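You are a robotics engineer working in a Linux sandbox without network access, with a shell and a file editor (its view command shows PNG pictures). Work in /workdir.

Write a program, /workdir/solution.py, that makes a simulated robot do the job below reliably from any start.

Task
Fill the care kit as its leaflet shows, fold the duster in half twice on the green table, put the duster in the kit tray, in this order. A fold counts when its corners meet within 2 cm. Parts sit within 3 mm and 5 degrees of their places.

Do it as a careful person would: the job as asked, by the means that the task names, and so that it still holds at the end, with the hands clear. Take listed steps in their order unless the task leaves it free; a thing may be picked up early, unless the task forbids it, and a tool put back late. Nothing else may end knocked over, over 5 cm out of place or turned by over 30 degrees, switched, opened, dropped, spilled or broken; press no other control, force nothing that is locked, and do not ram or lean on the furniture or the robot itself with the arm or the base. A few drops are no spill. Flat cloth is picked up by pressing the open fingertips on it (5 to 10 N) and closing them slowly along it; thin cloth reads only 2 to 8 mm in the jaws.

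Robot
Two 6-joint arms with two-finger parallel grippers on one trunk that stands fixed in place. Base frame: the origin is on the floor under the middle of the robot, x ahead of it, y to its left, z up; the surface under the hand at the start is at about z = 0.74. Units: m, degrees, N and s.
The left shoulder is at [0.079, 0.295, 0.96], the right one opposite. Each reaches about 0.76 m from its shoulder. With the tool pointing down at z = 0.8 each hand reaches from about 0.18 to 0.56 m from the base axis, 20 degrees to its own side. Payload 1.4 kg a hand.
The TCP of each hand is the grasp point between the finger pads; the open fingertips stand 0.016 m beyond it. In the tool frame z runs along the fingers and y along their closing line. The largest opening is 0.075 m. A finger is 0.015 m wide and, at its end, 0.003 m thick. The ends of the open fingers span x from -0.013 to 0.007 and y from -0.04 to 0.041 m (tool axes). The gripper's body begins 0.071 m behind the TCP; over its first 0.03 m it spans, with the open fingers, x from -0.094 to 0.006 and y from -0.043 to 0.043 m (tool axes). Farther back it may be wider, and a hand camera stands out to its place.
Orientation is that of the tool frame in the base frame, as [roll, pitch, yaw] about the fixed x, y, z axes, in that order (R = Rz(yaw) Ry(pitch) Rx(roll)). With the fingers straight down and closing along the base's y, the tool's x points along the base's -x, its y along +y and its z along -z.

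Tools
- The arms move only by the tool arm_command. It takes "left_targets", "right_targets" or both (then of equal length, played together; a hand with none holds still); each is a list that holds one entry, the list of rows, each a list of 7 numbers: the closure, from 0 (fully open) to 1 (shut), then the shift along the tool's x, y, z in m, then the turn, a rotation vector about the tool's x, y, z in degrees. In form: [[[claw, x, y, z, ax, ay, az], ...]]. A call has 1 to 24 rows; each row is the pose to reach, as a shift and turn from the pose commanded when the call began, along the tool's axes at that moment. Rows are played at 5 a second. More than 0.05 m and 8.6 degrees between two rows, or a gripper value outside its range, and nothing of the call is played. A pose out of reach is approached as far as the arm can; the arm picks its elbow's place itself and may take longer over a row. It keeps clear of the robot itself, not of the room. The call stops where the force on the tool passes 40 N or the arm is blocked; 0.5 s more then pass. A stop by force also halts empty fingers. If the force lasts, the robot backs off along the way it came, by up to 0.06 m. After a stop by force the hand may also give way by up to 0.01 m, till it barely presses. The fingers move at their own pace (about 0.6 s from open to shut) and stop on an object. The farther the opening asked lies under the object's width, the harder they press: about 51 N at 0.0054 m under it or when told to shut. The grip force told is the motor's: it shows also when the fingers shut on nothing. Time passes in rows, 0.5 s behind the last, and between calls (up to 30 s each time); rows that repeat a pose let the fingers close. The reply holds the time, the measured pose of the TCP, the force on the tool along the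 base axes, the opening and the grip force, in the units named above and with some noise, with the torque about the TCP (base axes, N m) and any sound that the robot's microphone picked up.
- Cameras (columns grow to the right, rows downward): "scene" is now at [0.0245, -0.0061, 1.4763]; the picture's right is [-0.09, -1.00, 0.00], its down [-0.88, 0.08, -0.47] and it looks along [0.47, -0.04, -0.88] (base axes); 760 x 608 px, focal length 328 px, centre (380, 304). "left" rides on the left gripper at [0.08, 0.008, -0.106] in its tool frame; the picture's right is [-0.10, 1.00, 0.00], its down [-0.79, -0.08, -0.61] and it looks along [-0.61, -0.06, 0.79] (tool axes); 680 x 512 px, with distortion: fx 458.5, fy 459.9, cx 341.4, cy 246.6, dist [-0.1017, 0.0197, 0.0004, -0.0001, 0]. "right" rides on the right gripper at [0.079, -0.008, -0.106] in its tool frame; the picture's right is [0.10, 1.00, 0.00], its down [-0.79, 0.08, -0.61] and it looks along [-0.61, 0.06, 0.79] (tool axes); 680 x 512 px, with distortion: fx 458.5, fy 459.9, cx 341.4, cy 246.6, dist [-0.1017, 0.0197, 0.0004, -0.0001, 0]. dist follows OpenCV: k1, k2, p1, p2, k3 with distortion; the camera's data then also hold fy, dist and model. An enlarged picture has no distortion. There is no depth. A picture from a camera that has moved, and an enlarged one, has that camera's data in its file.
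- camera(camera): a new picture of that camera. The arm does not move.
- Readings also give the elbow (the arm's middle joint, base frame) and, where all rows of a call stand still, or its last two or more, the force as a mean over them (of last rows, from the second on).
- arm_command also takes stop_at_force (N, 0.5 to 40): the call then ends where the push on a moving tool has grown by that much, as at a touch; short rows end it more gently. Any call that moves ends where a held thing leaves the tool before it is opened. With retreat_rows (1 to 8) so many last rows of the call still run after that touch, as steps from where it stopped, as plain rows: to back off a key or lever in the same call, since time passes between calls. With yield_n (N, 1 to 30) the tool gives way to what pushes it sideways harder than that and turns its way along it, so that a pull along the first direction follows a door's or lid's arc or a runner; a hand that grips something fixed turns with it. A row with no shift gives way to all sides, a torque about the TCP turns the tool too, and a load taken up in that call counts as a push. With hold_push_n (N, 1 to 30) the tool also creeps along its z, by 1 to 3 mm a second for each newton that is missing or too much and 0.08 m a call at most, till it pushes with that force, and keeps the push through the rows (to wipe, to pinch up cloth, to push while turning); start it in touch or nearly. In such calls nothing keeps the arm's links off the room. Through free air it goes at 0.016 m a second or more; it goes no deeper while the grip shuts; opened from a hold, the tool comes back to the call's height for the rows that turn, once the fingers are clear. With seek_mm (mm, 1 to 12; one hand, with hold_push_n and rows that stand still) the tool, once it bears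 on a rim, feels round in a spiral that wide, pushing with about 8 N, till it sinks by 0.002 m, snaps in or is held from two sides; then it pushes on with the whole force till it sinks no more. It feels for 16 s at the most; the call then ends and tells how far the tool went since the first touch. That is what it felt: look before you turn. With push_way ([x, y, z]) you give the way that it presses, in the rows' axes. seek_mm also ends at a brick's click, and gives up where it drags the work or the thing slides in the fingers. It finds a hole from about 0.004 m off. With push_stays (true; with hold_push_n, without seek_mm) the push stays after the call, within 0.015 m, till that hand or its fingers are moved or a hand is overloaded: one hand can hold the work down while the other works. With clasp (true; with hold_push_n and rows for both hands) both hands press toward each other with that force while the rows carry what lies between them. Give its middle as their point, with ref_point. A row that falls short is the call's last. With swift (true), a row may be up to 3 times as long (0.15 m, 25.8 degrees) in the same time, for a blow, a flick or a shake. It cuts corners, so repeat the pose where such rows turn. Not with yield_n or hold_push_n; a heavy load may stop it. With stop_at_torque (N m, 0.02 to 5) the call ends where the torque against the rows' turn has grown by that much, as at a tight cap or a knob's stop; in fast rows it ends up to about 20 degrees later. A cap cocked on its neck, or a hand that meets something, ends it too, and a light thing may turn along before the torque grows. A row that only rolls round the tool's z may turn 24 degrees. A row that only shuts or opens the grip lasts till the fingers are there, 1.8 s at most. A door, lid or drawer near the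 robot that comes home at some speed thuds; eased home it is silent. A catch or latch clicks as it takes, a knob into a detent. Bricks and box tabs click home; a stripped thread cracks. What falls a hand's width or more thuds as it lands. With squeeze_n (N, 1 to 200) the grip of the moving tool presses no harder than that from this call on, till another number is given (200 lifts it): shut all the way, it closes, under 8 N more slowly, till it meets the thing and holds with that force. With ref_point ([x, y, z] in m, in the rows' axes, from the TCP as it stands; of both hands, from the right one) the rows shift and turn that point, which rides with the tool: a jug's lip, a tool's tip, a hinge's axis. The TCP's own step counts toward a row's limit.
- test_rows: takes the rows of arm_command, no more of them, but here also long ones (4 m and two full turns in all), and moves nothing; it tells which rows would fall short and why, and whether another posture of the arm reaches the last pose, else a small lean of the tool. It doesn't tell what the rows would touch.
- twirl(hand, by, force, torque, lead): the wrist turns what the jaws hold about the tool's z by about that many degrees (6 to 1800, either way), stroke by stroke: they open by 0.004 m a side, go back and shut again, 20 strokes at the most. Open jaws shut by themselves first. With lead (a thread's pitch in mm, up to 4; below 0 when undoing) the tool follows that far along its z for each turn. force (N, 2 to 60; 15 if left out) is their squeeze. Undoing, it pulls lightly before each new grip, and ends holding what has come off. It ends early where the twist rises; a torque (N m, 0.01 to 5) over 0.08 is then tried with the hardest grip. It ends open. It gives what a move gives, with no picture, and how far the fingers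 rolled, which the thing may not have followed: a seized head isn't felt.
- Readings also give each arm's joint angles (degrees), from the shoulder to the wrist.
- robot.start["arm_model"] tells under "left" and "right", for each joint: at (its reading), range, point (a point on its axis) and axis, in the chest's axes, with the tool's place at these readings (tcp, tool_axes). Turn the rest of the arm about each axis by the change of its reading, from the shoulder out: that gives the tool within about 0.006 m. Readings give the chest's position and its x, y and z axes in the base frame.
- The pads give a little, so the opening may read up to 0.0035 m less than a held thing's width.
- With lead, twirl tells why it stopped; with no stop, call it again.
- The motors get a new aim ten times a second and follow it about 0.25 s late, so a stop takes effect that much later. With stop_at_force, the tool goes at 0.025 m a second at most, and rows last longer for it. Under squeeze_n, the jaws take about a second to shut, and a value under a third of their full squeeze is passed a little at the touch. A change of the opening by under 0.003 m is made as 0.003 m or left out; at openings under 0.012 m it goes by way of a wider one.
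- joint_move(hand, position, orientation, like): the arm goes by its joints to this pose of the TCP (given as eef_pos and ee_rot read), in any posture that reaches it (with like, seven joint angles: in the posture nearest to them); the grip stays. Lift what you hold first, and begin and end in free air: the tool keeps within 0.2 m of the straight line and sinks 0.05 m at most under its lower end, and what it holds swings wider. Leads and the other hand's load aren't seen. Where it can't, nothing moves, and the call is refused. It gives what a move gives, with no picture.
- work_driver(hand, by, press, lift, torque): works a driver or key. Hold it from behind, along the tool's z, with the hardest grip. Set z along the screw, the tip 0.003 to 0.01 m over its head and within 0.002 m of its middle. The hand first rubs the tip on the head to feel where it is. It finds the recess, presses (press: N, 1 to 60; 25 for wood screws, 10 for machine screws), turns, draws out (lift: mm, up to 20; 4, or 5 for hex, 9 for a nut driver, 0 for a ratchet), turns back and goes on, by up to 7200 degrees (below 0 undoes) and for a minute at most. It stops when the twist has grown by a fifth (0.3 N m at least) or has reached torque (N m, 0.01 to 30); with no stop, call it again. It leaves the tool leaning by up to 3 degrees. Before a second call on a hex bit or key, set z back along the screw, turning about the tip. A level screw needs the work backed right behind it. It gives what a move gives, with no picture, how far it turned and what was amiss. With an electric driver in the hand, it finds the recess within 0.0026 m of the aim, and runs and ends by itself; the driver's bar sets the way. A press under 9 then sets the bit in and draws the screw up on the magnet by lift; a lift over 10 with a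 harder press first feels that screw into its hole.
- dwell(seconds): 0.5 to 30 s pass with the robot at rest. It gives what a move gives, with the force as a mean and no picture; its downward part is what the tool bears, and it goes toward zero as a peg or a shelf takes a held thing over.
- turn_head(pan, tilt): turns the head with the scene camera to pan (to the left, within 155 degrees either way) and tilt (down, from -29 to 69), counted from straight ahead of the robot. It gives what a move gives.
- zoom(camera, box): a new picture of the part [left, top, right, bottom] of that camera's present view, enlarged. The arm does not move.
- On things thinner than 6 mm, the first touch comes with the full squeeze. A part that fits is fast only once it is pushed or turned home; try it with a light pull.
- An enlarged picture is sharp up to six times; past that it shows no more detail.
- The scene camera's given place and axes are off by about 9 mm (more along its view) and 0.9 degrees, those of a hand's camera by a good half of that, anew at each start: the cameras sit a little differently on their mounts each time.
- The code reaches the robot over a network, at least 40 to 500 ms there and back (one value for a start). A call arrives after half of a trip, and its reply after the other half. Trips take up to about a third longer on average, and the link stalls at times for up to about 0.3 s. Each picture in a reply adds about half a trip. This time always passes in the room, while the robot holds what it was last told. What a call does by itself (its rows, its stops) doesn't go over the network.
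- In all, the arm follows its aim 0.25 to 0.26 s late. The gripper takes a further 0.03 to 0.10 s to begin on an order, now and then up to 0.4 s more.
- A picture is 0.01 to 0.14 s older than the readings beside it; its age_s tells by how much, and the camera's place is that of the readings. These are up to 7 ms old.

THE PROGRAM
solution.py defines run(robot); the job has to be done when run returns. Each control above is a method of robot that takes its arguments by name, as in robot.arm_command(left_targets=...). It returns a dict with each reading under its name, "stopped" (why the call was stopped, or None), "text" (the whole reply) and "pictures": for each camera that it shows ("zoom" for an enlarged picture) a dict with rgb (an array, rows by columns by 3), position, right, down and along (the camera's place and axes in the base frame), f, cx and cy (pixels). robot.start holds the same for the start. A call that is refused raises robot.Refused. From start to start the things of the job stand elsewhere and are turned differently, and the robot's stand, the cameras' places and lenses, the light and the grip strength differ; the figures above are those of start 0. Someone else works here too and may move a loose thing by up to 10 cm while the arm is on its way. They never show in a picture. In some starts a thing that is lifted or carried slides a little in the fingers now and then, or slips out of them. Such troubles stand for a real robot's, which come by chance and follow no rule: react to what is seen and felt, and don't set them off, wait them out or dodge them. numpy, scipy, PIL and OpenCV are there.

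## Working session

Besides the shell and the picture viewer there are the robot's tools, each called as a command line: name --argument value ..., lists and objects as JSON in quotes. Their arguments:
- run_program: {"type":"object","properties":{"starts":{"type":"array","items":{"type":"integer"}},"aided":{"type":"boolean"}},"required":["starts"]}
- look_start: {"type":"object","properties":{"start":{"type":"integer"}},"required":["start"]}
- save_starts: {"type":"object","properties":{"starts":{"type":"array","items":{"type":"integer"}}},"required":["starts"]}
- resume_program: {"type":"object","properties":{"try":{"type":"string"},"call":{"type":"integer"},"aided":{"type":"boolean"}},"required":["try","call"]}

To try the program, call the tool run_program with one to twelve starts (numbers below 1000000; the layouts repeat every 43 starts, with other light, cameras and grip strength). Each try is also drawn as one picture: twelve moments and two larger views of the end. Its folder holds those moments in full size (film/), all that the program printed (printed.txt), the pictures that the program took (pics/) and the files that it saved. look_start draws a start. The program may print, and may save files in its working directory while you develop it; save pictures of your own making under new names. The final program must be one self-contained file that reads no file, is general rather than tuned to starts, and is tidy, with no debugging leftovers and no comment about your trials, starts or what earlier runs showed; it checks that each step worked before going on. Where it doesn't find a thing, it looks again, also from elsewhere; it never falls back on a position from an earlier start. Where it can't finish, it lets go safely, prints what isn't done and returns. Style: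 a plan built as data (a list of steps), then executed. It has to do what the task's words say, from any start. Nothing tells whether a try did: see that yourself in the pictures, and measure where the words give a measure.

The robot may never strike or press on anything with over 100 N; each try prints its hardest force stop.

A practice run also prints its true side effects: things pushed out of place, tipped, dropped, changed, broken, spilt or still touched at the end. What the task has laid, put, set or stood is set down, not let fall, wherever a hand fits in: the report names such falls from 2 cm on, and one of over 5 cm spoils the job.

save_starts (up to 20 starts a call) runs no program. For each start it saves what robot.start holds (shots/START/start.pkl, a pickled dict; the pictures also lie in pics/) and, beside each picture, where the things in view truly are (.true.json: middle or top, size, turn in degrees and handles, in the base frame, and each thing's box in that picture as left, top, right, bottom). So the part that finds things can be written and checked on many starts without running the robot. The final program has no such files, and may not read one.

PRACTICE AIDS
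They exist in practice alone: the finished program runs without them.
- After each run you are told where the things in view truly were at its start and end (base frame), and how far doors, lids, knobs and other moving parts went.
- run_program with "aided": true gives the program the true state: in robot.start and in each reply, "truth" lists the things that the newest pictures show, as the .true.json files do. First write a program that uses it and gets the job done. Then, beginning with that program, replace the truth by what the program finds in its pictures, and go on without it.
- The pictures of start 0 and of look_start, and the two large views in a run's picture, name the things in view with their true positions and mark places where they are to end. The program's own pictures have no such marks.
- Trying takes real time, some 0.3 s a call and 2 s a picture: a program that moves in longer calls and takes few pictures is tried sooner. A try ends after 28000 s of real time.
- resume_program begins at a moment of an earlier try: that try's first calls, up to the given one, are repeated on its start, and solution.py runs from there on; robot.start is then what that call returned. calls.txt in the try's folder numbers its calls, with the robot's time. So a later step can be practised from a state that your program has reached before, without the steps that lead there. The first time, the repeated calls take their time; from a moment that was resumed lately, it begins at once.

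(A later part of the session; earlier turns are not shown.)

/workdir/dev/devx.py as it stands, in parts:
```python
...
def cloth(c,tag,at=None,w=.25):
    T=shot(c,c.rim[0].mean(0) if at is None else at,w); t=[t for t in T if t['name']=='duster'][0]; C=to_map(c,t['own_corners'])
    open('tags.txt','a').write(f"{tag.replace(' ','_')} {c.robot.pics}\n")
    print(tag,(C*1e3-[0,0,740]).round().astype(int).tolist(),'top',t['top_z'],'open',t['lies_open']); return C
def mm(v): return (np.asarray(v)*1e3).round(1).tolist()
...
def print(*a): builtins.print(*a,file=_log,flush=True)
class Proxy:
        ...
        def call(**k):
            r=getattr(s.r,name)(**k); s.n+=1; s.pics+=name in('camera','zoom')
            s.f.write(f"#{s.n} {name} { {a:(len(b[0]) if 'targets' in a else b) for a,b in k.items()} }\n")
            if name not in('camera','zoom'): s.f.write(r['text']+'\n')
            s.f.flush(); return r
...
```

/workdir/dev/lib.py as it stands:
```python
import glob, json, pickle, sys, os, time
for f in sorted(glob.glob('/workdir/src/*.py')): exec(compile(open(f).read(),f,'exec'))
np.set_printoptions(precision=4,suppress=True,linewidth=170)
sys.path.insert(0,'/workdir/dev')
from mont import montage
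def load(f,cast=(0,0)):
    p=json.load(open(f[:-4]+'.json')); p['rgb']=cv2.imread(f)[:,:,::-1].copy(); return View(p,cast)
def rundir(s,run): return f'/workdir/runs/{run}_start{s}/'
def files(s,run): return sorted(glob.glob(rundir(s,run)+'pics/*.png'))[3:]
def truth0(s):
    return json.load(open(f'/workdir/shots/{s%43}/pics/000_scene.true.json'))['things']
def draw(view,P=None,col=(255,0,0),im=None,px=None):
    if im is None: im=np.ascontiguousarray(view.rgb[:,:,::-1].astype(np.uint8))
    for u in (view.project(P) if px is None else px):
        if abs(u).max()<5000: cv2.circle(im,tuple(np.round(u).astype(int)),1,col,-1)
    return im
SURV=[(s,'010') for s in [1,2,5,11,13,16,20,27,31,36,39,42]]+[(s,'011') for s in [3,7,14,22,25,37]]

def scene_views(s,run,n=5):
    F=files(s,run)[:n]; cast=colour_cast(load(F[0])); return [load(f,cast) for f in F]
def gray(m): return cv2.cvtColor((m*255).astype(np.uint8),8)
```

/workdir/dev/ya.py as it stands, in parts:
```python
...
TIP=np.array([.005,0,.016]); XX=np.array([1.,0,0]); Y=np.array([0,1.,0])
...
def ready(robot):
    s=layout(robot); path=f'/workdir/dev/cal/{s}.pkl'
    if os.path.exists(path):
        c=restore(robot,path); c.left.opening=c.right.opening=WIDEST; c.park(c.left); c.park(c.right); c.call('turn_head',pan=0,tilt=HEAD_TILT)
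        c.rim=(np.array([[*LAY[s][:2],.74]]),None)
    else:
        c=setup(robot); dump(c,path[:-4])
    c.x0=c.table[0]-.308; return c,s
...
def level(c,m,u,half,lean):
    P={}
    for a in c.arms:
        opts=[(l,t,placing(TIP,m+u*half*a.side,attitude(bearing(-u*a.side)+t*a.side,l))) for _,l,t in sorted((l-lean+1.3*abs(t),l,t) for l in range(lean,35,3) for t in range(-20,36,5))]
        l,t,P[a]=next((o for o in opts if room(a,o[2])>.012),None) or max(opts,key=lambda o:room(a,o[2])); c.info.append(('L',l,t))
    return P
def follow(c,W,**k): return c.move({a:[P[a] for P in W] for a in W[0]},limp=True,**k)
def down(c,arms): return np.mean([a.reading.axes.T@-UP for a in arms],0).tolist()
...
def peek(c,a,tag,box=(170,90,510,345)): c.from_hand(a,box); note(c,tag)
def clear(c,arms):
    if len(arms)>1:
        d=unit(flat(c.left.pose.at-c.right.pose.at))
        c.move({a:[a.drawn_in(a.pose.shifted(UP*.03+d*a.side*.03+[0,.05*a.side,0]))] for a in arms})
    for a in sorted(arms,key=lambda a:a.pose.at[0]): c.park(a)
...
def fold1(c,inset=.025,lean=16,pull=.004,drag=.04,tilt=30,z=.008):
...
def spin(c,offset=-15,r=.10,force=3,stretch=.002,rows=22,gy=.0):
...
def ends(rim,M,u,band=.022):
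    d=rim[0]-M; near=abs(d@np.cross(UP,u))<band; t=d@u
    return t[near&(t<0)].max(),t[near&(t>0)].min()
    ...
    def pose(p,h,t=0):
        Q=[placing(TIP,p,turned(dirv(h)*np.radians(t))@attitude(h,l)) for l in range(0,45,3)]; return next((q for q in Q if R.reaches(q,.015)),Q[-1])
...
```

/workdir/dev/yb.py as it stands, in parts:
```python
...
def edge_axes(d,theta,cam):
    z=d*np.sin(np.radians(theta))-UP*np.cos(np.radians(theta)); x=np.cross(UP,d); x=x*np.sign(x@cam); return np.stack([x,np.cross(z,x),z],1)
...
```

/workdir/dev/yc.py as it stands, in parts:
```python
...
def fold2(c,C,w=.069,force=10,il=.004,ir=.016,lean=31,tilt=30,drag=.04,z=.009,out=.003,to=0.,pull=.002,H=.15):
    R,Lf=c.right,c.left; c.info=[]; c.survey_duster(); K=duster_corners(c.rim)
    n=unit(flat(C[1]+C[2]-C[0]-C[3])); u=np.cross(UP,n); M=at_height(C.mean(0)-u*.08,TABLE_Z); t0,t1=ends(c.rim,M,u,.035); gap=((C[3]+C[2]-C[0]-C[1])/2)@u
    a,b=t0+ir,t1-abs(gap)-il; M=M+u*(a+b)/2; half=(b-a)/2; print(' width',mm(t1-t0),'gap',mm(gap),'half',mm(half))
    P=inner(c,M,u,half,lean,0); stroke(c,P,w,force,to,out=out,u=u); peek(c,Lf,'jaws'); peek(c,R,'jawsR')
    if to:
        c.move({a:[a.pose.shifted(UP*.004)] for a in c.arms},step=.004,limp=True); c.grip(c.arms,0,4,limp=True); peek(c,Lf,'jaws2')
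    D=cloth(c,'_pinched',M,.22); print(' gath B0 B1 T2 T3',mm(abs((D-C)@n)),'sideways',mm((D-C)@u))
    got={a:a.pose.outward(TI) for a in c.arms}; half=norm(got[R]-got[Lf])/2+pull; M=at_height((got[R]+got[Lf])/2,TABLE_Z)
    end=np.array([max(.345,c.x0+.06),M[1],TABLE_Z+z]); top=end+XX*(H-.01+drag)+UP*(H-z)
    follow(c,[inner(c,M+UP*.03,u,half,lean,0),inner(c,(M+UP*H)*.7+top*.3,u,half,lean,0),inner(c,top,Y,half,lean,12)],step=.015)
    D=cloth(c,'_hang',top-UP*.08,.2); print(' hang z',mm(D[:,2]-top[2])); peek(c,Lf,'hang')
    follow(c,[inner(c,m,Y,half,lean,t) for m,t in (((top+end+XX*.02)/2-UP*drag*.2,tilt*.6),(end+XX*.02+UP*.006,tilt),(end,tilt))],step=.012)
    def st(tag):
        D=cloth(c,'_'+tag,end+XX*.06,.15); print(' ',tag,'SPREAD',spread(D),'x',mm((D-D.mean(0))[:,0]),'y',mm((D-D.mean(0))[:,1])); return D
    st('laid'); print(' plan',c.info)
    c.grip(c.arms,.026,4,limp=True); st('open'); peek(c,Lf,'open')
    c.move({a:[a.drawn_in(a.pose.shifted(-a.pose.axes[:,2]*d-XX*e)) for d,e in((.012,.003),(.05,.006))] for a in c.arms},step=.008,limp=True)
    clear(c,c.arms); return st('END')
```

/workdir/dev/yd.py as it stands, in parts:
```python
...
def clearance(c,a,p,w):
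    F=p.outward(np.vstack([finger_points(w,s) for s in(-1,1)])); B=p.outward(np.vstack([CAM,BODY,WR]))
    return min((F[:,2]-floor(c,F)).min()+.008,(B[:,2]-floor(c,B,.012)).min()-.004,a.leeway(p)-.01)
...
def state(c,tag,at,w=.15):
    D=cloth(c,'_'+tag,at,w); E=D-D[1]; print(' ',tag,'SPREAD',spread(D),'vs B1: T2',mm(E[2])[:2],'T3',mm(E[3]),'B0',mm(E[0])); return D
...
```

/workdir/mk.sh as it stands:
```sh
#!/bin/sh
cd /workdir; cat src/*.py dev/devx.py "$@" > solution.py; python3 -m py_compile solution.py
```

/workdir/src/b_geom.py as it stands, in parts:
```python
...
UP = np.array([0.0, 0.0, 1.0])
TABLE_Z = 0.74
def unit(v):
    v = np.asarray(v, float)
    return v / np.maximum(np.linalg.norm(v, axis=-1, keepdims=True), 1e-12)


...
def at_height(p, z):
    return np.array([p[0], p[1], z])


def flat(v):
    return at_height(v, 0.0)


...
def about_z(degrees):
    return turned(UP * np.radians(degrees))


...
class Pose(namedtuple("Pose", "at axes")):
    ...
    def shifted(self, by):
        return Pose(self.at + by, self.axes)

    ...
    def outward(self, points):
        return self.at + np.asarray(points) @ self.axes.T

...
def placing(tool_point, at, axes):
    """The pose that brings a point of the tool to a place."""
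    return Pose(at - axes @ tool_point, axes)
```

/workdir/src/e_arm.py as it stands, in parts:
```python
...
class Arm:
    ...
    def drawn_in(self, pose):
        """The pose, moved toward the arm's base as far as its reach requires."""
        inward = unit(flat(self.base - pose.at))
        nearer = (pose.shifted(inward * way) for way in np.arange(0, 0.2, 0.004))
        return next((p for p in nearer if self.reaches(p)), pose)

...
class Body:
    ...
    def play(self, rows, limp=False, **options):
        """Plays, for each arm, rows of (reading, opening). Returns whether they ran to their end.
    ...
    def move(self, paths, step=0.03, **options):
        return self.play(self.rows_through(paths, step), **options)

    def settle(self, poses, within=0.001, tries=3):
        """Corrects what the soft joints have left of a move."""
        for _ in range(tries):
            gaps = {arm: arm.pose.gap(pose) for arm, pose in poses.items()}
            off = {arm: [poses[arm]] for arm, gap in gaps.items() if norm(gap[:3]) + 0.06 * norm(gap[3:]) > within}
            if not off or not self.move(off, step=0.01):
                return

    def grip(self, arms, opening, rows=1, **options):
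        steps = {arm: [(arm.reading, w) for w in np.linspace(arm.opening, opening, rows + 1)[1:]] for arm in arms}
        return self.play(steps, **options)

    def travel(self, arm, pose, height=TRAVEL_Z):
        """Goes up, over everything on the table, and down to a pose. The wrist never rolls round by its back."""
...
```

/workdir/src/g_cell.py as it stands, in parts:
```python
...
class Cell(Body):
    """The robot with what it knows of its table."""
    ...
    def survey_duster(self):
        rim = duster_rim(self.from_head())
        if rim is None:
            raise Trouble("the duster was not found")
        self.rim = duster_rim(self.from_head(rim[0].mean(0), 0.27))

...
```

```bash
cd /workdir && ls -d runs/029* runs/030*; for d in runs/030_start*; do echo "== $d"; sed -n '/VAR/,$p' $d/log.txt | cut -c1-170; done | head -120; cat dev/xe.py | cut -c1-260 | head -70
```

```text
runs/029_start8
runs/030_start0
runs/030_start20
runs/030_start26
runs/030_start28
runs/030_start30
runs/030_start8
== runs/030_start0
VAR {}
turned [[585, -21, 1], [266, -50, 1], [260, -49, 1], [579, -24, 1]] top 0.757 open 0.52
strip [-85.3, 71.5, 326.0, 320.1] skew 6
 pressed [[0.0, 0.2, -2.1]] ridge [[0.8, 1.3, -2.2]] [0.0498]
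arched [[573, -32, 1], [280, -57, 1], [275, -57, 1], [567, -33, 1]] top 0.759 open 0.51
 gath [[14.0, 13.3], [13.8, 14.2]]
 in [0.2, 0.0, 0.6] None
 scooped 0.0022 [0.8, -0.6, -1.5]
 in [-0.5, 4.3, 0.4] None
 scooped 0.002 [0.7, -3.1, -3.1]
scooped [[573, -32, 1], [278, -56, 1], [271, -56, 1], [561, -34, 1]] top 0.773 open 0.46
 half 49.8
 plan [(0, [42, 42]), (10, [101, 116]), (14, [70, 44]), (16, [89, 89]), (20, [11, 11]), (20, [-5, -5])]
f2 up [[476, -10, 21], [423, -35, 37], [428, -43, 49], [484, -25, 61]] top 0.933 open 0.15
f2 half [[523, -11, 1], [435, -23, 1], [431, -45, 1], [496, -32, 1]] top 0.84 open 0.21
f2 laid [[464, -28, 1], [429, -21, 1], [407, -34, 1], [441, -39, 1]] top 0.772 open 0.3
 laid SPREAD 58.2 [[29.2, 2.7], [-5.9, 9.2], [-28.7, -3.2], [5.4, -8.7]]
fold2 [[465, -28, 1], [429, -21, 1], [407, -34, 1], [442, -39, 1]] top 0.77 open 0.3
SPREAD 59.2 [[29.7, 2.8], [-6.4, 9.1], [-29.2, -3.2], [5.9, -8.7]]
DUMP fold2 136
real 386
== runs/030_start20
VAR {'drag': 0.1, 'top_z': 0.15, 'stroke': 0.027, 'reach': 0.025}
turned [[585, -44, 1], [267, -69, 1], [260, -68, 1], [578, -47, 2]] top 0.757 open 0.51
strip [-84.6, 71.2, 325.0, 318.2] skew 6
 pressed [[0.5, 0.6, -2.4]] ridge [[0.4, 2.1, -2.2]] [0.0473]
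arched [[570, -57, 1], [279, -76, 1], [272, -75, 1], [563, -59, 2]] top 0.765 open 0.5
 gath [[16.3, 12.2], [16.2, 12.2]]
 in [0.5, 2.2, 1.2] None
 scooped 0.0019 [1.1, -0.7, -2.0]
 in [-1.0, -1.3, 0.5] None
 scooped 0.0017 [-0.3, 0.2, -2.3]
scooped [[569, -56, 1], [281, -77, 1], [273, -77, 1], [557, -56, 2]] top 0.773 open 0.46
 half 48.2
 plan [(0, [42, 42]), (10, [85, 136]), (14, [25, 33]), (16, [68, 68]), (20, [11, 11]), (20, [-5, -5])]
f2 up [[505, -45, 20], [467, -39, 11], [464, -58, 28], [504, -45, 37]] top 0.914 open 0.15
f2 half [[567, -56, 1], [541, -27, 1], [499, -58, 1], [551, -55, 2]] top 0.824 open 0.25
f2 laid [[454, -73, 1], [429, -50, 0], [406, -68, 1], [439, -70, 2]] top 0.77 open 0.29
 laid SPREAD 49.3 [[22.5, -7.8], [-3.4, 15.3], [-26.5, -2.6], [7.5, -4.8]]
fold2 [[456, -71, 1], [429, -50, 1], [406, -68, 1], [444, -68, 2]] top 0.761 open 0.3
SPREAD 51.1 [[23.0, -6.8], [-4.9, 14.3], [-28.0, -3.6], [10.0, -3.8]]
DUMP fold2 134
real 414
== runs/030_start26
VAR {'left': 'pinch', 'stroke': 0.03}
turned [[592, -64, 1], [274, -90, 1], [268, -88, 1], [584, -66, 2]] top 0.758 open 0.52
strip [-83.6, 71.0, 323.5, 318.5] skew 6
 pressed [[-0.1, 0.5, -0.9]] ridge [[0.2, 1.2, -1.0]] [0.0434]
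arched [[574, -77, 1], [288, -97, 1], [281, -96, 1], [566, -79, 2]] top 0.763 open 0.49
 gath [[19.2, 13.2], [19.1, 12.1]]
 in [-1.0, 0.4, 0.5] None
 scooped 0.002 [0.2, -0.6, -1.3]
 pressed [[0.0, 0.3, -1.5]] ridge [[2.1, -3.0, -1.4]] [0.0016]
scooped [[577, -59, 1], [279, -81, 1], [284, -79, 2], [559, -62, 2]] top 0.776 open 0.42
 half 46.8
 plan [(0, [42, 97]), (10, [91, 60]), (14, [66, 25]), (16, [89, 122]), (20, [11, 51]), (20, [-5, 31])]
f2 up [[484, -83, 43], [426, -99, 47], [422, -104, 64], [522, -84, 85]] top 0.942 open 0.14
f2 half [[502, -83, 1], [460, -90, 1], [433, -97, 1], [492, -81, 2]] top 0.848 open 0.17
f2 laid [[443, -59, 1], [429, -66, 1], [397, -85, 1], [438, -59, 3]] top 0.778 open 0.24
 laid SPREAD 52.8 [[16.2, 8.4], [2.2, 1.3], [-29.6, -18.1], [11.2, 8.4]]
fold2 [[430, -43, 1], [417, -48, 1], [384, -68, 1], [424, -43, 3]] top 0.771 open 0.26
SPREAD 52.8 [[16.7, 7.4], [2.7, 2.3], [-30.1, -17.1], [10.7, 7.4]]
DUMP fold2 138
real 439
== runs/030_start28
VAR {'left': 'pinch', 'pull': 0.016, 'reach': 0.028}
turned [[591, -40, 1], [272, -62, 1], [267, -62, 1], [584, -40, 2]] top 0.756 open 0.52
strip [-84.2, 71.9, 324.5, 319.2] skew 6
 pressed [[-1.6, -0.2, -1.8]] ridge [[0.3, 2.1, -1.7]] [0.0511]
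arched [[579, -48, 1], [286, -69, 1], [281, -70, 2], [573, -48, 2]] top 0.759 open 0.5
 gath [[12.8, 13.2], [11.8, 13.1]]
 in [-1.1, 0.6, 1.7] None
 scooped 0.002 [0.5, -0.8, -2.7]
 pressed [[-0.1, -0.0, -0.1]] ridge [[2.0, -1.5, 0.0]] [0.0014]
scooped [[571, -46, 1], [289, -61, 1], [284, -61, 1], [561, -45, 2]] top 0.775 open 0.45
 half 44.0
 plan [(0, [42, 110]), (10, [81, 74]), (14, [52, 54]), (16, [89, 127]), (20, [11, 51]), (20, [-5, 31])]
f2 up [[468, -60, 31], [434, -90, 74], [434, -94, 75], [478, -58, 73]] top 0.942 open 0.14
f2 half [[481, -49, 1], [434, -38, 1], [434, -71, 1], [511, -54, 5]] top 0.851 open 0.19
f2 laid [[441, -64, 1], [380, -56, 1], [360, -93, 1], [427, -60, 2]] top 0.78 open 0.29
 laid SPREAD 86.4 [[39.0, 4.7], [-22.0, 11.8], [-42.0, -25.2], [25.0, 8.7]]
fold2 [[417, -22, 1], [357, -15, 1], [330, -51, 1], [403, -7, 3]] top 0.776 open 0.31
SPREAD 92.0 [[40.3, 2.4], [-19.7, 8.5], [-46.8, -27.4], [26.3, 16.5]]
DUMP fold2 139
real 376
== runs/030_start30
VAR {'stroke': 0.03, 'theta': 55, 'reach': 0.025}
turned [[580, 17, 1], [260, -9, 1], [255, -9, 1], [574, 16, 2]] top 0.756 open 0.52
strip [-84.2, 73.0, 324.9, 321.4] skew 6
 pressed [[0.0, -0.6, -1.2]] ridge [[0.8, 1.4, -1.4]] [0.0447]
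arched [[564, 4, 1], [278, -18, 1], [273, -18, 2], [558, 4, 2]] top 0.77 open 0.49
 gath [[17.1, 17.1], [16.9, 17.1]]
 in [-1.9, 1.8, 0.4] None
 scooped 0.0019 [0.2, -0.6, -1.9]
 in [1.5, 5.2, 2.7] stopped in row 6 (left hand): the force on the tool passed its limit at 40 N (the readings are from after the stop); the commanded pose is now the mea
 scooped 0.0017 [-1.9, 1.1, -1.1]
scooped [[568, 9, 1], [277, -19, 1], [273, -19, 1], [558, 8, 2]] top 0.773 open 0.46
 half 50.4
 plan [(0, [36, 36]), (10, [78, 108]), (14, [40, 53]), (16, [83, 83]), (20, [11, 11]), (20, [-5, -5])]
f2 up [[507, 130, 1], [388, 135, 1], [432, -9, 63], [501, 24, 55]] top 0.939 open 0.22
f2 half [[514, 142, 1], [460, 165, 1], [466, -4, 1], [526, 11, 1]] top 0.843 open 0.3
f2 laid [[503, 160, 15], [407, 166, 1], [396, 4, 1], [456, 20, 1]] top 0.777 open 0.38
 laid SPREAD 189.4 [[62.6, 72.6], [-33.5, 78.0], [-44.5, -83.0], [15.4, -67.7]]
fold2 [[503, 153, 16], [405, 168, 1], [378, 11, 1], [440, 22, 1]] top 0.78 open 0.39
SPREAD 189.7 [[71.6, 64.7], [-26.5, 79.1], [-53.5, -77.1], [8.4, -66.7]]
DUMP fold2 136
real 402
== runs/030_start8
VAR {'stroke': 0.018, 'pull': 0.016}
turned [[582, -41, 1], [265, -66, 1], [258, -65, 1], [575, -43, 2]] top 0.756 open 0.51
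strip [-84.8, 72.3, 324.8, 318.8] skew 6
 pressed [[-0.4, -0.6, -1.1]] ridge [[0.4, 0.8, -1.2]] [0.0567]
arched [[574, -49, 1], [274, -71, 1], [268, -71, 1], [567, -49, 2]] top 0.762 open 0.51
 gath [[8.8, 8.4], [8.6, 9.3]]
 in [-2.0, -0.8, 1.1] None
 scooped 0.0018 [1.8, 0.2, -0.8]
 in [0.1, 0.9, 0.1] None
 scooped 0.0018 [-0.2, 0.2, -1.4]
scooped [[574, -49, 1], [273, -72, 1], [268, -72, 1], [564, -49, 2]] top 0.772 open 0.47
CLAMP=np.array([-.003,0,.016])
def spin3(c,offset=15,r=.10,force=3,stretch=.002,rows=22,dy=.05,gx=.185):
    M,u,K=rect(c); u=u*np.sign(u[1]); h=bearing(u); G=np.array([c.table[0]-.308+gx,max(0.,c.table[1]+dy),TABLE_Z])
    def at(k): return {a:M+(G-M)*np.clip(2*k-1,0,1)+a.side*dirv(h*(1-k)+offset)*(r+stretch*k) for a in c.arms}
    def path(k):
        P={}
        for a,p in at(k).items():
            head=.45*a.heading_to(p)-.55*90*a.side
            P[a]=next((q for q in (tip_pose(p,head,l) for l in range(22,50)) if a.reaches(q,.02)),tip_pose(p,head,50))
        return P
    P=path(0); c.grip(c.arms,0)
    for a,p in P.items(): c.travel(a,p.shifted(UP*.03),height=.84)
    c.move({a:[p.shifted(UP*.006)] for a,p in P.items()},step=.01); pw=np.mean([a.reading.axes.T@-UP for a in P],0).tolist()
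    c.grip(list(P),0,7,hold_push_n=force,push_way=pw); dz={a:(a.pose.outward(TIP)-P[a].outward(TIP))[2] for a in P}
    W=[path(k) for k in np.linspace(0,1,rows+1)[1:]]; W+=W[-1:]*2
    c.play({a:[(a.aim(w[a].shifted(UP*dz[a])),0) for w in W] for a in P},limp=True,hold_push_n=force,push_way=pw)
    c.move({a:[a.pose.shifted(UP*.04)] for a in P},step=.01); clear(c,list(P))
    C=cloth(c,'turned'); print('GAPS',mm(C[0]-C[3])[:2],mm(C[1]-C[2])[:2],'angle',round(bearing(C[0]+C[3]-C[1]-C[2])),'len',mm(norm(C[1]-C[0]))); return C,np.array([0,1.,0])
def scoop_axes(u,theta): return turned(np.cross(u,UP)*np.radians(theta))@attitude(bearing(u)-90,0)
def arch(c,poses,widths,force=9,slow=2):
    arms=list(poses)
    for a,p in poses.items(): c.grip([a],widths[a][0]); c.travel(a,p.shifted(-p.axes[:,2]*.04),height=.84)
    low={a:p.shifted(UP*.009) for a,p in poses.items()}
    c.move({a:[p] for a,p in low.items()},step=.01); c.settle(low)
    way=np.mean([a.reading.axes.T@-UP for a in poses],0).tolist(); off=lambda:[mm(a.pose.outward(TIP)-p.outward(TIP)) for a,p in poses.items()]
    c.play({a:[(a.reading,a.opening)]*6 for a in arms},hold_push_n=force,push_way=way); A=off()
    n=int(min(w0-w1 for w0,w1 in widths.values())/.0032)
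    c.play({a:[(a.reading,x) for x in np.repeat(np.linspace(*widths[a],n+1)[1:],slow).tolist()+[widths[a][1]]] for a in arms},limp=True,hold_push_n=force,push_way=way)
    print(' pressed',A,'ridge',off(),[a.width for a in arms]); return {a:a.pose.outward(TIP) for a in arms}
def scoop(c,a,E,u,theta=42,w=.05,depth=.022,floor=TABLE_Z):
    c.move({a:[a.pose.shifted(UP*.012),a.pose.shifted(UP*.05-u*.02)]},step=.008,limp=True); c.grip([a],w)
    P=placing(CLAMP,at_height(E+u*depth,floor+.0015+(w/2+.0035)*np.sin(np.radians(theta))),scoop_axes(u,theta)); out=P.shifted(-u*.028)
    c.move({a:[out.shifted(UP*.035),out.shifted(UP*.003)]},step=.02); c.settle({a:out},tries=2); cloth(c,'mouth',E,.12); c.from_hand(a)
    c.move({a:[P]},step=.006); c.settle({a:P},tries=1); print(' in',mm(a.pose.at-P.at),c.stopped); c.from_hand(a)
    c.grip([a],0,8,limp=True); c.grip([a],0,2,limp=True); print(' scooped',a.width,mm(a.pose.at-P.at)); c.from_hand(a); return P
def fold3(c,C,way,theta=42,stroke=.028,tilt=20,force=9,depth=.022,z=.008,drag=.012,L=.165,lean=18,w0=.075):
    M,u,t0,t1=strip_frame(c,way); n=np.cross(UP,u); R,Lf=c.right,c.left; h=bearing(u)
    print(' truth mid off',mm([((C[0]+C[1])/2-M)@n,((C[2]+C[3])/2-M)@n]))
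    got=arch(c,{R:tip_pose(M+u*(t0+.016),h,lean+8),Lf:tip_pose(M+u*(t1-.025),h+180,lean+8)},{R:(w0,w0-stroke),Lf:(.037,0)},force)
    D=cloth(c,'arched'); print(' gath',mm([[abs((D[i]-C[i])@n) for i in(0,1)],[abs((D[i]-C[i])@n) for i in(3,2)]]))
    E=got[R]-u*.016; P=scoop(c,R,E,u,theta,depth=depth); D=cloth(c,'scooped')
    tips={R:P.outward(CLAMP),Lf:Lf.pose.outward(TIP)}; half=norm(flat(tips[R]-tips[Lf]))/2; M=at_height((tips[R]+tips[Lf])/2,TABLE_Z)
    way=np.array([-1.,0,0]); end=np.array([max(.42,c.table[0]-.308+.11)-.08,M[1],TABLE_Z+z]); top=end-way*(L+drag)+UP*(.175-z)
    track=[(M+UP*.025,h,0),((M+UP*.175)*.7+top*.3,h,tilt*.5),(top,90,tilt*.7),((top+end-way*drag)/2,90,tilt*.8),(end-way*drag+UP*drag*.3,90,tilt),(end,90,tilt)]
    W=[];I=[]
    for i,(m,hh,t) in enumerate(track):
        d=dirv(hh)
        for t in np.arange(t,50,3):
            T=turned(np.cross(UP,dirv(hh+90))*np.radians(t))
            Q={R:placing(CLAMP,m-d*half+UP*(.01 if i<4 else .003),T@scoop_axes(d,theta)),Lf:placing(TIP,m+d*half,T@attitude(hh+180,lean+8))}
            if min(a.leeway(p) for a,p in Q.items())>.012: break
        W.append(Q); I.append((round(t),[round(room(c,a,p)*1e3) for a,p in Q.items()]))
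    print(' plan',I)
    follow(c,W[:3],step=.02); print(' up',[a.width for a in c.arms],c.stopped,(cloth(c,'f2 up')[:,2]*1e3-740).round())
    follow(c,W[3:],step=.012); C=cloth(c,'f2 laid',end-way*.08,.16); print(' laid SPREAD',spread(C),mm((C-C.mean(0))[:,:2]))
    unscoop(c,R,u,Lf); clear(c,c.arms); C=cloth(c,'fold2',end-way*.08,.14); print('SPREAD',spread(C),mm((C-C.mean(0))[:,:2])); return C
def unscoop(c,a,u,other=None,w=.014):
    cl=a.pose.axes[:,1]*np.sign(a.pose.axes[2,1]); P=a.pose.shifted(cl*w*.35)
    c.play({a:[(a.aim(a.pose.toward(P,k)),w*k) for k in(.33,.66,1,1)]},limp=True)
    c.move({a:[P.shifted(-u*d+UP*e) for d,e in((.02,.004),(.04,.012),(.05,.04))]},step=.006,limp=True)
    if other: let_go(c,[other],np.array([-1.,0,0]),.016)
def carry3(c,frac=.5,theta=42,stroke=.028,force=11,depth=.022,H=.13):
    a=c.right; c.survey_duster(); K=duster_corners(c.rim); e=unit(flat(K[2]-K[1])); u=np.cross(UP,e); h=bearing(u)
    E=at_height(K[1]+(K[2]-K[1])*frac,TABLE_Z); t0,t1=ends(c.rim,E+u*.08,u); E=E+u*(.08+t0); mid=at_height(K.mean(0),TABLE_Z); C=cloth(c,'before',mid,.14)
    got=arch(c,{a:tip_pose(E+u*.02,h,20)},{a:(.075,.075-stroke)},force); D=cloth(c,'arched4',mid,.14); print(' gath4',mm((D-C)@e))
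    E=got[a]-u*.02; P=scoop(c,a,E,u,theta,depth=depth); report(c,'scooped4',mid,.14)
    tray=np.array([c.table[0]-.146,c.table[1]-.266,.745]); here=P.outward(CLAMP); Y=np.array([0,1.,0]); end=tray+[(frac-.5)*.16,-.08+depth,.012]; A=scoop_axes(Y,theta)
    def pose(p):
        return next((q for q in (placing(CLAMP,p,turned([0,-np.radians(t),0])@A) for t in range(0,45,3)) if a.reaches(q,.012)),placing(CLAMP,p,A))
    over=at_height(end+Y*.15,.745+H+.03)
```

```bash
cd /workdir
cat > dev/ye.py <<'EOF'
RW=.04
def low_point(A,w=RW): return np.array([-.004,-np.sign(A[2,1])*(w/2+.0035),.016])
def rod(a,at,u,theta,tau=0):
    A=edge_axes(about_z(a.side*tau)@(-u*a.side),theta,-XX); return placing(low_point(A),at,A)
def rods(c,m,u,half,theta,quiet=False,least=None):
    P={}; info=[]
    for a in c.arms:
        best=None
        for _,t,tau in sorted((abs(t-theta)+.7*abs(tau),t,tau) for t in range(least or min(theta,40),theta+11,5) for tau in range(-20,61,5)):
            p=rod(a,m+u*half*a.side,u,t,tau); r=clearance(c,a,p,RW)
            if best is None or r>best[0]: best=r,t,tau,p
            if r>0: break
        P[a]=best[3]; info+=[best[1],best[2]]+([round(best[0]*1e3)] if best[0]<0 else [])
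    if not quiet: c.info.append(tuple(info))
    c.fits=len(info)==4; return P
def arch(c,P,w0,w1,force):
    arms=list(P); c.grip(arms,w0)
    for a,p in P.items(): c.travel(a,p.shifted(-p.axes[:,2]*.04),height=.84)
    low={a:p.shifted(UP*.008) for a,p in P.items()}
    c.move({a:[p] for a,p in low.items()},step=.01); c.settle(low)
    ws=[w0]*7+np.repeat(np.linspace(w0,w1,9)[1:],2).tolist()+[w1]
    c.play({a:[(a.reading,x) for x in ws] for a in arms},limp=True,hold_push_n=force,push_way=down(c,arms))
    print(' arch',[mm(a.pose.outward(TIP)-p.outward(TIP)) for a,p in P.items()],c.stopped and c.stopped[:60])
def insert(c,arms,Q,u,by,tag):
    O={a:Q[a].shifted(u*a.side*by) for a in arms}
    c.move({a:[O[a].shifted(UP*.035),O[a].shifted(UP*.003)] for a in arms},step=.02,limp=True); c.settle(O,tries=2)
    for a in arms: peek(c,a,tag+'m'+a.name[0],(130,60,550,376))
    c.move({a:[Q[a],Q[a]] for a in arms},step=.006,limp=True); print(' in',[mm(a.pose.at-Q[a].at) for a in arms],c.stopped and c.stopped[:50])
    for a in arms: peek(c,a,tag+'i'+a.name[0],(130,60,550,376))
def drape(c,M,u,half,end,v,theta,tag,drag=.03,over=0.,H=.178,low=50):
    c.info=[]; k=np.cross(v,UP); floor_z=.745 if over else .74; top=at_height(end+k*(.16+drag),floor_z+H); P=lambda m,u,t,**o:rods(c,m,u,half,t,**o); n=np.cross(u,UP)*(tag=='t')
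    W=[P(at_height(M,.76),u,min(theta,55)),P(at_height(M+n*.015,.785),u,theta),P(at_height(M+n*.06,.85),u,theta),P(at_height(M+n*.1,.74+H+over),u,theta)]+[P(top+UP*over,v,theta,least=55)]*(over>0)+[P(top,v,theta,least=55)]
    follow(c,W[:2],step=.008); follow(c,W[2:],step=.015); c.call('dwell',seconds=.5)
    D=cloth(c,'_hang'+tag,top-UP*.08,.2); print('  hang z',mm(D[:,2]-top[2]),'x',mm((D-top)@k),'y',mm((D-top)@v)); peek(c,c.left,'hangl'+tag,(130,60,550,376))
    Q=P(end,v,low); follow(c,[P((top+end+k*.02)/2-UP*drag*.2,v,theta,least=55),P(end+k*.03+UP*.02,v,(theta+low)//10*5),Q],step=.012); print('  plan',c.info); state(c,'laid'+tag,end+k*.06); peek(c,c.left,'laidl'+tag,(130,60,550,376))
    c.move({a:[a.drawn_in(p.shifted(-unit(flat(p.axes[:,2]))*d+UP*e)) for d,e in((.02,.004),(.042,.014),(.05,.05))] for a,p in Q.items()},step=.006,limp=True); return Q
def fold2(c,C,both=True,shift=.008,depth=.025,theta=75,stroke=.028,force=9,z=.008,**L):
    R,Lf=c.right,c.left; c.info=[]; c.survey_duster()
    n=unit(flat(C[1]+C[2]-C[0]-C[3])); u=np.cross(UP,n); M=at_height(C.mean(0)-u*.08,TABLE_Z)+n*shift; t0,t1=ends(c.rim,M,u,.035); M=M+u*(t0+t1)/2; half=(t1-t0)/2
    P=level(c,M,u,half-.018,26); Q=rods(c,M+UP*.0015,u,half-depth,45); print(' plan',c.info)
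    arch(c,P if both else {Lf:P[Lf]},.075,.075-stroke,force); D=cloth(c,'_arched',M,.2); print(' gath B0 B1 T2 T3',mm(abs((D-C)@n)),'sideways',mm((D-C)@u))
    if not both:
        c.grip([R],RW); c.travel(R,Q[R].shifted(UP*.04-u*.04),height=.84); insert(c,[R],Q,u,depth+.014,'a')
    arms=c.arms if both else [Lf]
    c.move({a:[a.pose.shifted(UP*.012),a.pose.shifted(UP*.05+u*a.side*.03)] for a in arms},step=.008,limp=True); c.grip(arms,RW)
    insert(c,arms,Q,u,depth+.014,'a'); D=cloth(c,'_in',M,.2); print(' gath',mm(abs((D-C)@n)),'sideways',mm((D-C)@u))
    end=np.array([max(.36,c.x0+.07),M[1],TABLE_Z+z]); half-=depth
    Q=drape(c,M,u,half,end,Y,theta,'a',**L); clear(c,c.arms); state(c,'END',end+XX*.06)
    c.survey_duster(); t0,t1=ends(c.rim,end+XX*.01,Y,.012); e=ends(c.rim,end+XX*.06,XX,.04)[0]+.06; print('  edges',mm([t0,t1,e]))
    M=end+Y*(t0+t1)/2; M[2]=.746; half=(t1-t0)/2-depth; c.info=[]; Q=rods(c,M,Y,half,45)
    for a in c.arms: c.travel(a,Q[a].shifted(UP*.045+Y*a.side*.04),height=.84)
    insert(c,c.arms,Q,Y,depth+.014,'t'); state(c,'again',end+XX*.06)
    centre=np.array([c.table[0]-.146,c.table[1]-.266,.745]); drag=.01
    for dy in np.arange(.01,.12,.01):
        z=.010 if dy<.025 else .028; end=centre+[-.07,dy,z]; top=at_height(end+XX*(.16+drag),.745+.178)
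        if all((rods(c,m,Y,half,t,True,l),c.fits)[1] for m,t,l in((top,theta,55),(top+UP*.02,theta,55),(end,50,None))): break
    print(' tray dy',mm(dy)); drape(c,M,Y,half,end,Y,theta,'t',drag,.02); clear(c,c.arms); D=state(c,'TRAY',centre,.17); print('  at',mm(D[1]-centre))
EOF
cat > dev/y1.py <<'EOF'
def experiment(robot):
    c,s=ready(robot); fold1(c); C=spin(c,gy=.015)
    J={0:{},10:dict(both=False),14:dict(shift=.016),28:dict(depth=.035),29:dict(both=False,shift=0,theta=85),8:dict(theta=60,stroke=.034)}[s]; print('VAR',J)
    fold2(c,C,**J)
EOF
./mk.sh dev/ya.py dev/yb.py dev/yd.py dev/ye.py dev/y1.py
cat > dev/t33.py <<'EOF'
exec(open('/workdir/dev/lib.py').read())
for f in 'abde': exec(open(f'/workdir/dev/y{f}.py').read())
class R: start=pickle.load(open('shots/0/start.pkl','rb'))
c=Cell(R)
for a in c.arms: a.aim=lambda p:p
for tx,ty in((.535,-.02),(.585,-.02),(.585,-.07),(.585,-.12),(.635,-.02),(.635,-.07),(.585,.08),(.485,.03)):
    c.table=np.array([tx,ty,0]); c.info=[]; t0=time.time(); half=.053; drag=.01; theta=75; x0=tx-.308; y=max(0,ty+.015); xe=max(.36,x0+.07)
    rods(c,np.array([np.clip(.43,x0+.18,x0+.225),y,.7415]),Y,half,45); rods(c,np.array([xe+.19,y,.918]),Y,half,75); rods(c,np.array([xe,y,.748]),Y,half,50)
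    centre=np.array([c.table[0]-.146,c.table[1]-.266,.745])
    for dy in np.arange(.01,.12,.01):
        z=.010 if dy<.025 else .028; end=centre+[-.07,dy,z]; top=at_height(end+XX*(.16+drag),.745+.178)
        if all((rods(c,m,Y,half,t,True,l),c.fits)[1] for m,t,l in((top,theta,55),(top+UP*.02,theta,55),(end,50,None))): break
    for m,t,l in((top,theta,55),(top+UP*.02,theta,55),(end,50,None)): rods(c,m,Y,half,t,False,l)
    print(tx,ty,round(dy,3),c.info,round(time.time()-t0,1))
EOF
python3 dev/t33.py
```

```text
0.535 -0.02 0.01 [(45, 0, 45, -10), (75, 0, 75, 0), (50, 0, 50, 0), (75, 0, 75, 25), (75, 5, 75, 25), (50, 0, 50, 0)] 0.1
0.585 -0.02 0.01 [(45, 0, 45, 0), (75, 0, 75, 0), (50, 0, 50, 0), (75, 15, 75, 25), (75, 15, 75, 25), (50, 0, 50, 0)] 0.1
0.585 -0.07 0.01 [(45, 0, 45, 0), (75, 0, 75, 0), (50, 0, 50, 0), (75, 30, 75, 30), (75, 30, 75, 30), (50, 0, 50, 0)] 0.2
0.585 -0.12 0.02 [(45, 0, 45, 0), (75, 0, 75, 0), (50, 0, 50, 0), (85, 40, 75, 35), (85, 40, 75, 35), (55, 5, 50, 0)] 0.4
0.635 -0.02 0.01 [(45, 0, 45, 0), (75, 5, 75, 5), (50, 0, 50, 0), (75, 35, 75, 30), (75, 35, 75, 30), (50, 0, 50, 0)] 0.2
0.635 -0.07 0.01 [(45, 0, 45, 0), (75, 5, 75, 5), (50, 0, 50, 0), (85, 45, 75, 35), (85, 50, 75, 35), (50, 15, 50, 0)] 0.3
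0.585 0.08 0.01 [(45, 0, 45, 0), (75, 5, 75, 0), (50, 0, 50, 0), (75, 0, 75, 10), (75, 0, 75, 15), (50, 0, 50, 0)] 0.0
0.485 0.03 0.01 [(45, 0, 40, -15), (75, 0, 75, 0), (50, 0, 50, 0), (75, 0, 75, 15), (75, 0, 75, 20), (50, -15, 50, -15)] 0.1
```

run_program --starts '[0,10,14,28,29,8]' --aided true

```text
start 0: the program ran to its end; ended at 175 s after 96 calls; force stops 0; side effects: none; picture: runs/045_start0/film.png
truly, at the start (base frame, m): polish tin middle [0.356, 0.335, 0.755], turned 120.0 degrees; oil bottle middle [0.445, 0.283, 0.779], turned 68.0 degrees; buffing brush middle [0.637, 0.288, 0.759], turned 42.0 degrees; filler stick middle [0.701, 0.227, 0.765], turned -64.0 degrees; filler stick middle [0.264, 0.264, 0.765], turned -78.0 degrees; duster middle [0.423, 0.032, 0.74], its own corners [[0.253, 0.196, 0.741], [0.262, -0.128, 0.741], [0.585, -0.125, 0.741], [0.576, 0.198, 0.741]], 100% lying open; green table top [0.535, -0.02, 0.74], turned -90.0 degrees; kit tray top [0.389, -0.286, 0.745], turned -90.0 degrees; kit tray middle [0.43, -0.286, 0.753], turned -90.0 degrees
truly, at the end (base frame, m): polish tin middle [0.356, 0.335, 0.755], turned 120.0 degrees; oil bottle middle [0.445, 0.283, 0.779], turned 68.0 degrees; buffing brush middle [0.637, 0.288, 0.759], turned 42.0 degrees; filler stick middle [0.701, 0.227, 0.765], turned -64.0 degrees; filler stick middle [0.264, 0.264, 0.765], turned -78.0 degrees; duster middle [0.449, 0.015, 0.749], its own corners [[0.291, 0.09, 0.741], [0.587, 0.061, 0.741], [0.459, 0.122, 0.741], [0.455, 0.085, 0.741]], 40% lying open; green table top [0.535, -0.02, 0.74], turned -90.0 degrees; kit tray top [0.389, -0.286, 0.745], turned -90.0 degrees

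start 10: the program ran to its end; ended at 183 s after 102 calls; force stops 0; side effects: none; picture: runs/045_start10/film.png
truly, at the start (base frame, m): polish tin middle [0.428, 0.342, 0.755], turned -80.0 degrees; oil bottle middle [0.648, 0.422, 0.779], turned -50.0 degrees; buffing brush middle [0.514, 0.308, 0.759], turned -131.0 degrees; filler stick middle [0.561, 0.388, 0.765], turned 73.0 degrees; filler stick middle [0.338, 0.396, 0.765], turned 82.0 degrees; duster middle [0.489, 0.084, 0.74], its own corners [[0.312, 0.242, 0.741], [0.333, -0.081, 0.741], [0.655, -0.067, 0.741], [0.635, 0.256, 0.741]], 100% lying open; green table top [0.585, 0.03, 0.74], turned -90.0 degrees; kit tray top [0.439, -0.236, 0.745], turned -90.0 degrees; kit tray middle [0.48, -0.236, 0.753], turned -90.0 degrees
truly, at the end (base frame, m): polish tin middle [0.428, 0.342, 0.755], turned -80.0 degrees; oil bottle middle [0.648, 0.422, 0.779], turned -50.0 degrees; buffing brush middle [0.514, 0.308, 0.759], turned -131.0 degrees; filler stick middle [0.561, 0.388, 0.765], turned 73.0 degrees; filler stick middle [0.338, 0.396, 0.765], turned 82.0 degrees; duster middle [0.468, 0.075, 0.749], its own corners [[0.319, 0.151, 0.741], [0.61, 0.121, 0.741], [0.46, 0.156, 0.741], [0.488, 0.128, 0.74]], 41% lying open; green table top [0.585, 0.03, 0.74], turned -90.0 degrees; kit tray top [0.439, -0.236, 0.745], turned -90.0 degrees

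start 14: the program ran to its end; ended at 182 s after 97 calls; force stops 0; side effects: none; picture: runs/045_start14/film.png
truly, at the start (base frame, m): polish tin middle [0.423, 0.418, 0.755], turned 28.0 degrees; oil bottle middle [0.679, 0.383, 0.779], turned -144.0 degrees; buffing brush middle [0.544, 0.39, 0.759], turned 39.0 degrees; filler stick middle [0.738, 0.304, 0.765], turned 170.0 degrees; filler stick middle [0.523, 0.318, 0.765], turned 159.0 degrees; duster middle [0.537, 0.109, 0.74], its own corners [[0.358, 0.264, 0.741], [0.383, -0.058, 0.741], [0.705, -0.04, 0.741], [0.68, 0.282, 0.741]], 100% lying open; green table top [0.635, 0.03, 0.74], turned -90.0 degrees; kit tray top [0.489, -0.236, 0.745], turned -90.0 degrees; kit tray middle [0.53, -0.236, 0.753], turned -90.0 degrees
truly, at the end (base frame, m): polish tin middle [0.423, 0.418, 0.755], turned 28.0 degrees; oil bottle middle [0.679, 0.383, 0.779], turned -144.0 degrees; buffing brush middle [0.544, 0.39, 0.759], turned 39.0 degrees; filler stick middle [0.738, 0.304, 0.765], turned 170.0 degrees; filler stick middle [0.523, 0.318, 0.765], turned 159.0 degrees; duster middle [0.515, 0.045, 0.744], its own corners [[0.368, 0.133, 0.741], [0.66, 0.112, 0.741], [0.645, 0.121, 0.741], [0.387, 0.138, 0.742]], 47% lying open; green table top [0.635, 0.03, 0.74], turned -90.0 degrees; kit tray top [0.489, -0.236, 0.745], turned -90.0 degrees

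start 28: the program ran to its end; ended at 179 s after 96 calls; force stops 1, the hardest at 44 N; side effects: none; picture: runs/045_start28/film.png
truly, at the start (base frame, m): polish tin middle [0.632, 0.287, 0.755], turned 166.0 degrees; oil bottle middle [0.336, 0.251, 0.779], turned -75.0 degrees; buffing brush middle [0.282, 0.401, 0.759], turned -177.0 degrees; filler stick middle [0.551, 0.331, 0.765], turned 133.0 degrees; filler stick middle [0.334, 0.373, 0.765], turned -18.0 degrees; duster middle [0.435, 0.049, 0.74], its own corners [[0.238, 0.181, 0.741], [0.303, -0.136, 0.741], [0.621, -0.077, 0.741], [0.556, 0.239, 0.741]], 100% lying open; green table top [0.535, -0.02, 0.74], turned -90.0 degrees; kit tray top [0.389, -0.286, 0.745], turned -90.0 degrees; kit tray middle [0.43, -0.286, 0.753], turned -90.0 degrees
truly, at the end (base frame, m): polish tin middle [0.632, 0.287, 0.755], turned 166.0 degrees; oil bottle middle [0.336, 0.251, 0.779], turned -75.0 degrees; buffing brush middle [0.282, 0.401, 0.759], turned -177.0 degrees; filler stick middle [0.551, 0.331, 0.765], turned 133.0 degrees; filler stick middle [0.334, 0.373, 0.765], turned -18.0 degrees; duster middle [0.427, -0.016, 0.752], its own corners [[0.444, -0.012, 0.74], [0.499, -0.057, 0.743], [0.499, 0.077, 0.741], [0.475, 0.07, 0.741]], 26% lying open; green table top [0.535, -0.02, 0.74], turned -90.0 degrees; kit tray top [0.389, -0.286, 0.745], turned -90.0 degrees

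start 29: the program ran to its end; ended at 191 s after 99 calls; force stops 1, the hardest at 40 N; side effects: none; picture: runs/045_start29/film.png
truly, at the start (base frame, m): polish tin middle [0.556, 0.252, 0.755], turned -106.0 degrees; oil bottle middle [0.402, 0.236, 0.779], turned -160.0 degrees; buffing brush middle [0.468, 0.302, 0.759], turned -52.0 degrees; filler stick middle [0.468, 0.389, 0.765], turned -61.0 degrees; filler stick middle [0.609, 0.331, 0.765], turned 7.0 degrees; duster middle [0.549, 0.019, 0.74], its own corners [[0.373, 0.178, 0.741], [0.391, -0.145, 0.741], [0.714, -0.133, 0.741], [0.696, 0.189, 0.741]], 100% lying open; green table top [0.635, -0.02, 0.74], turned -90.0 degrees; kit tray top [0.489, -0.286, 0.745], turned -90.0 degrees; kit tray middle [0.53, -0.286, 0.753], turned -90.0 degrees
truly, at the end (base frame, m): polish tin middle [0.556, 0.252, 0.755], turned -106.0 degrees; oil bottle middle [0.402, 0.236, 0.779], turned -160.0 degrees; buffing brush middle [0.468, 0.302, 0.759], turned -52.0 degrees; filler stick middle [0.468, 0.389, 0.765], turned -61.0 degrees; filler stick middle [0.609, 0.331, 0.765], turned 7.0 degrees; duster middle [0.513, 0.007, 0.743], its own corners [[0.368, 0.104, 0.741], [0.663, 0.074, 0.741], [0.668, 0.074, 0.742], [0.374, 0.101, 0.742]], 51% lying open; green table top [0.635, -0.02, 0.74], turned -90.0 degrees; kit tray top [0.489, -0.286, 0.745], turned -90.0 degrees

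start 8: the program ran to its end; ended at 192 s after 97 calls; force stops 0; side effects: none; picture: runs/045_start8/film.png
truly, at the start (base frame, m): polish tin middle [0.301, 0.248, 0.755], turned 179.0 degrees; oil bottle middle [0.621, 0.328, 0.779], turned 78.0 degrees; buffing brush middle [0.386, 0.275, 0.759], turned 40.0 degrees; filler stick middle [0.478, 0.333, 0.765], turned -32.0 degrees; filler stick middle [0.456, 0.285, 0.765], turned -167.0 degrees; duster middle [0.434, 0.024, 0.74], its own corners [[0.269, 0.193, 0.741], [0.268, -0.131, 0.741], [0.591, -0.137, 0.741], [0.592, 0.186, 0.741]], 100% lying open; green table top [0.535, -0.02, 0.74], turned -90.0 degrees; kit tray top [0.389, -0.286, 0.745], turned -90.0 degrees; kit tray middle [0.43, -0.286, 0.753], turned -90.0 degrees
truly, at the end (base frame, m): polish tin middle [0.301, 0.248, 0.755], turned 179.0 degrees; oil bottle middle [0.621, 0.328, 0.779], turned 78.0 degrees; buffing brush middle [0.386, 0.275, 0.759], turned 40.0 degrees; filler stick middle [0.478, 0.333, 0.765], turned -32.0 degrees; filler stick middle [0.456, 0.285, 0.765], turned -167.0 degrees; duster middle [0.445, 0.011, 0.746], its own corners [[0.295, 0.083, 0.741], [0.588, 0.073, 0.741], [0.585, 0.079, 0.741], [0.317, 0.086, 0.742]], 45% lying open; green table top [0.535, -0.02, 0.74], turned -90.0 degrees; kit tray top [0.389, -0.286, 0.745], turned -90.0 degrees
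```

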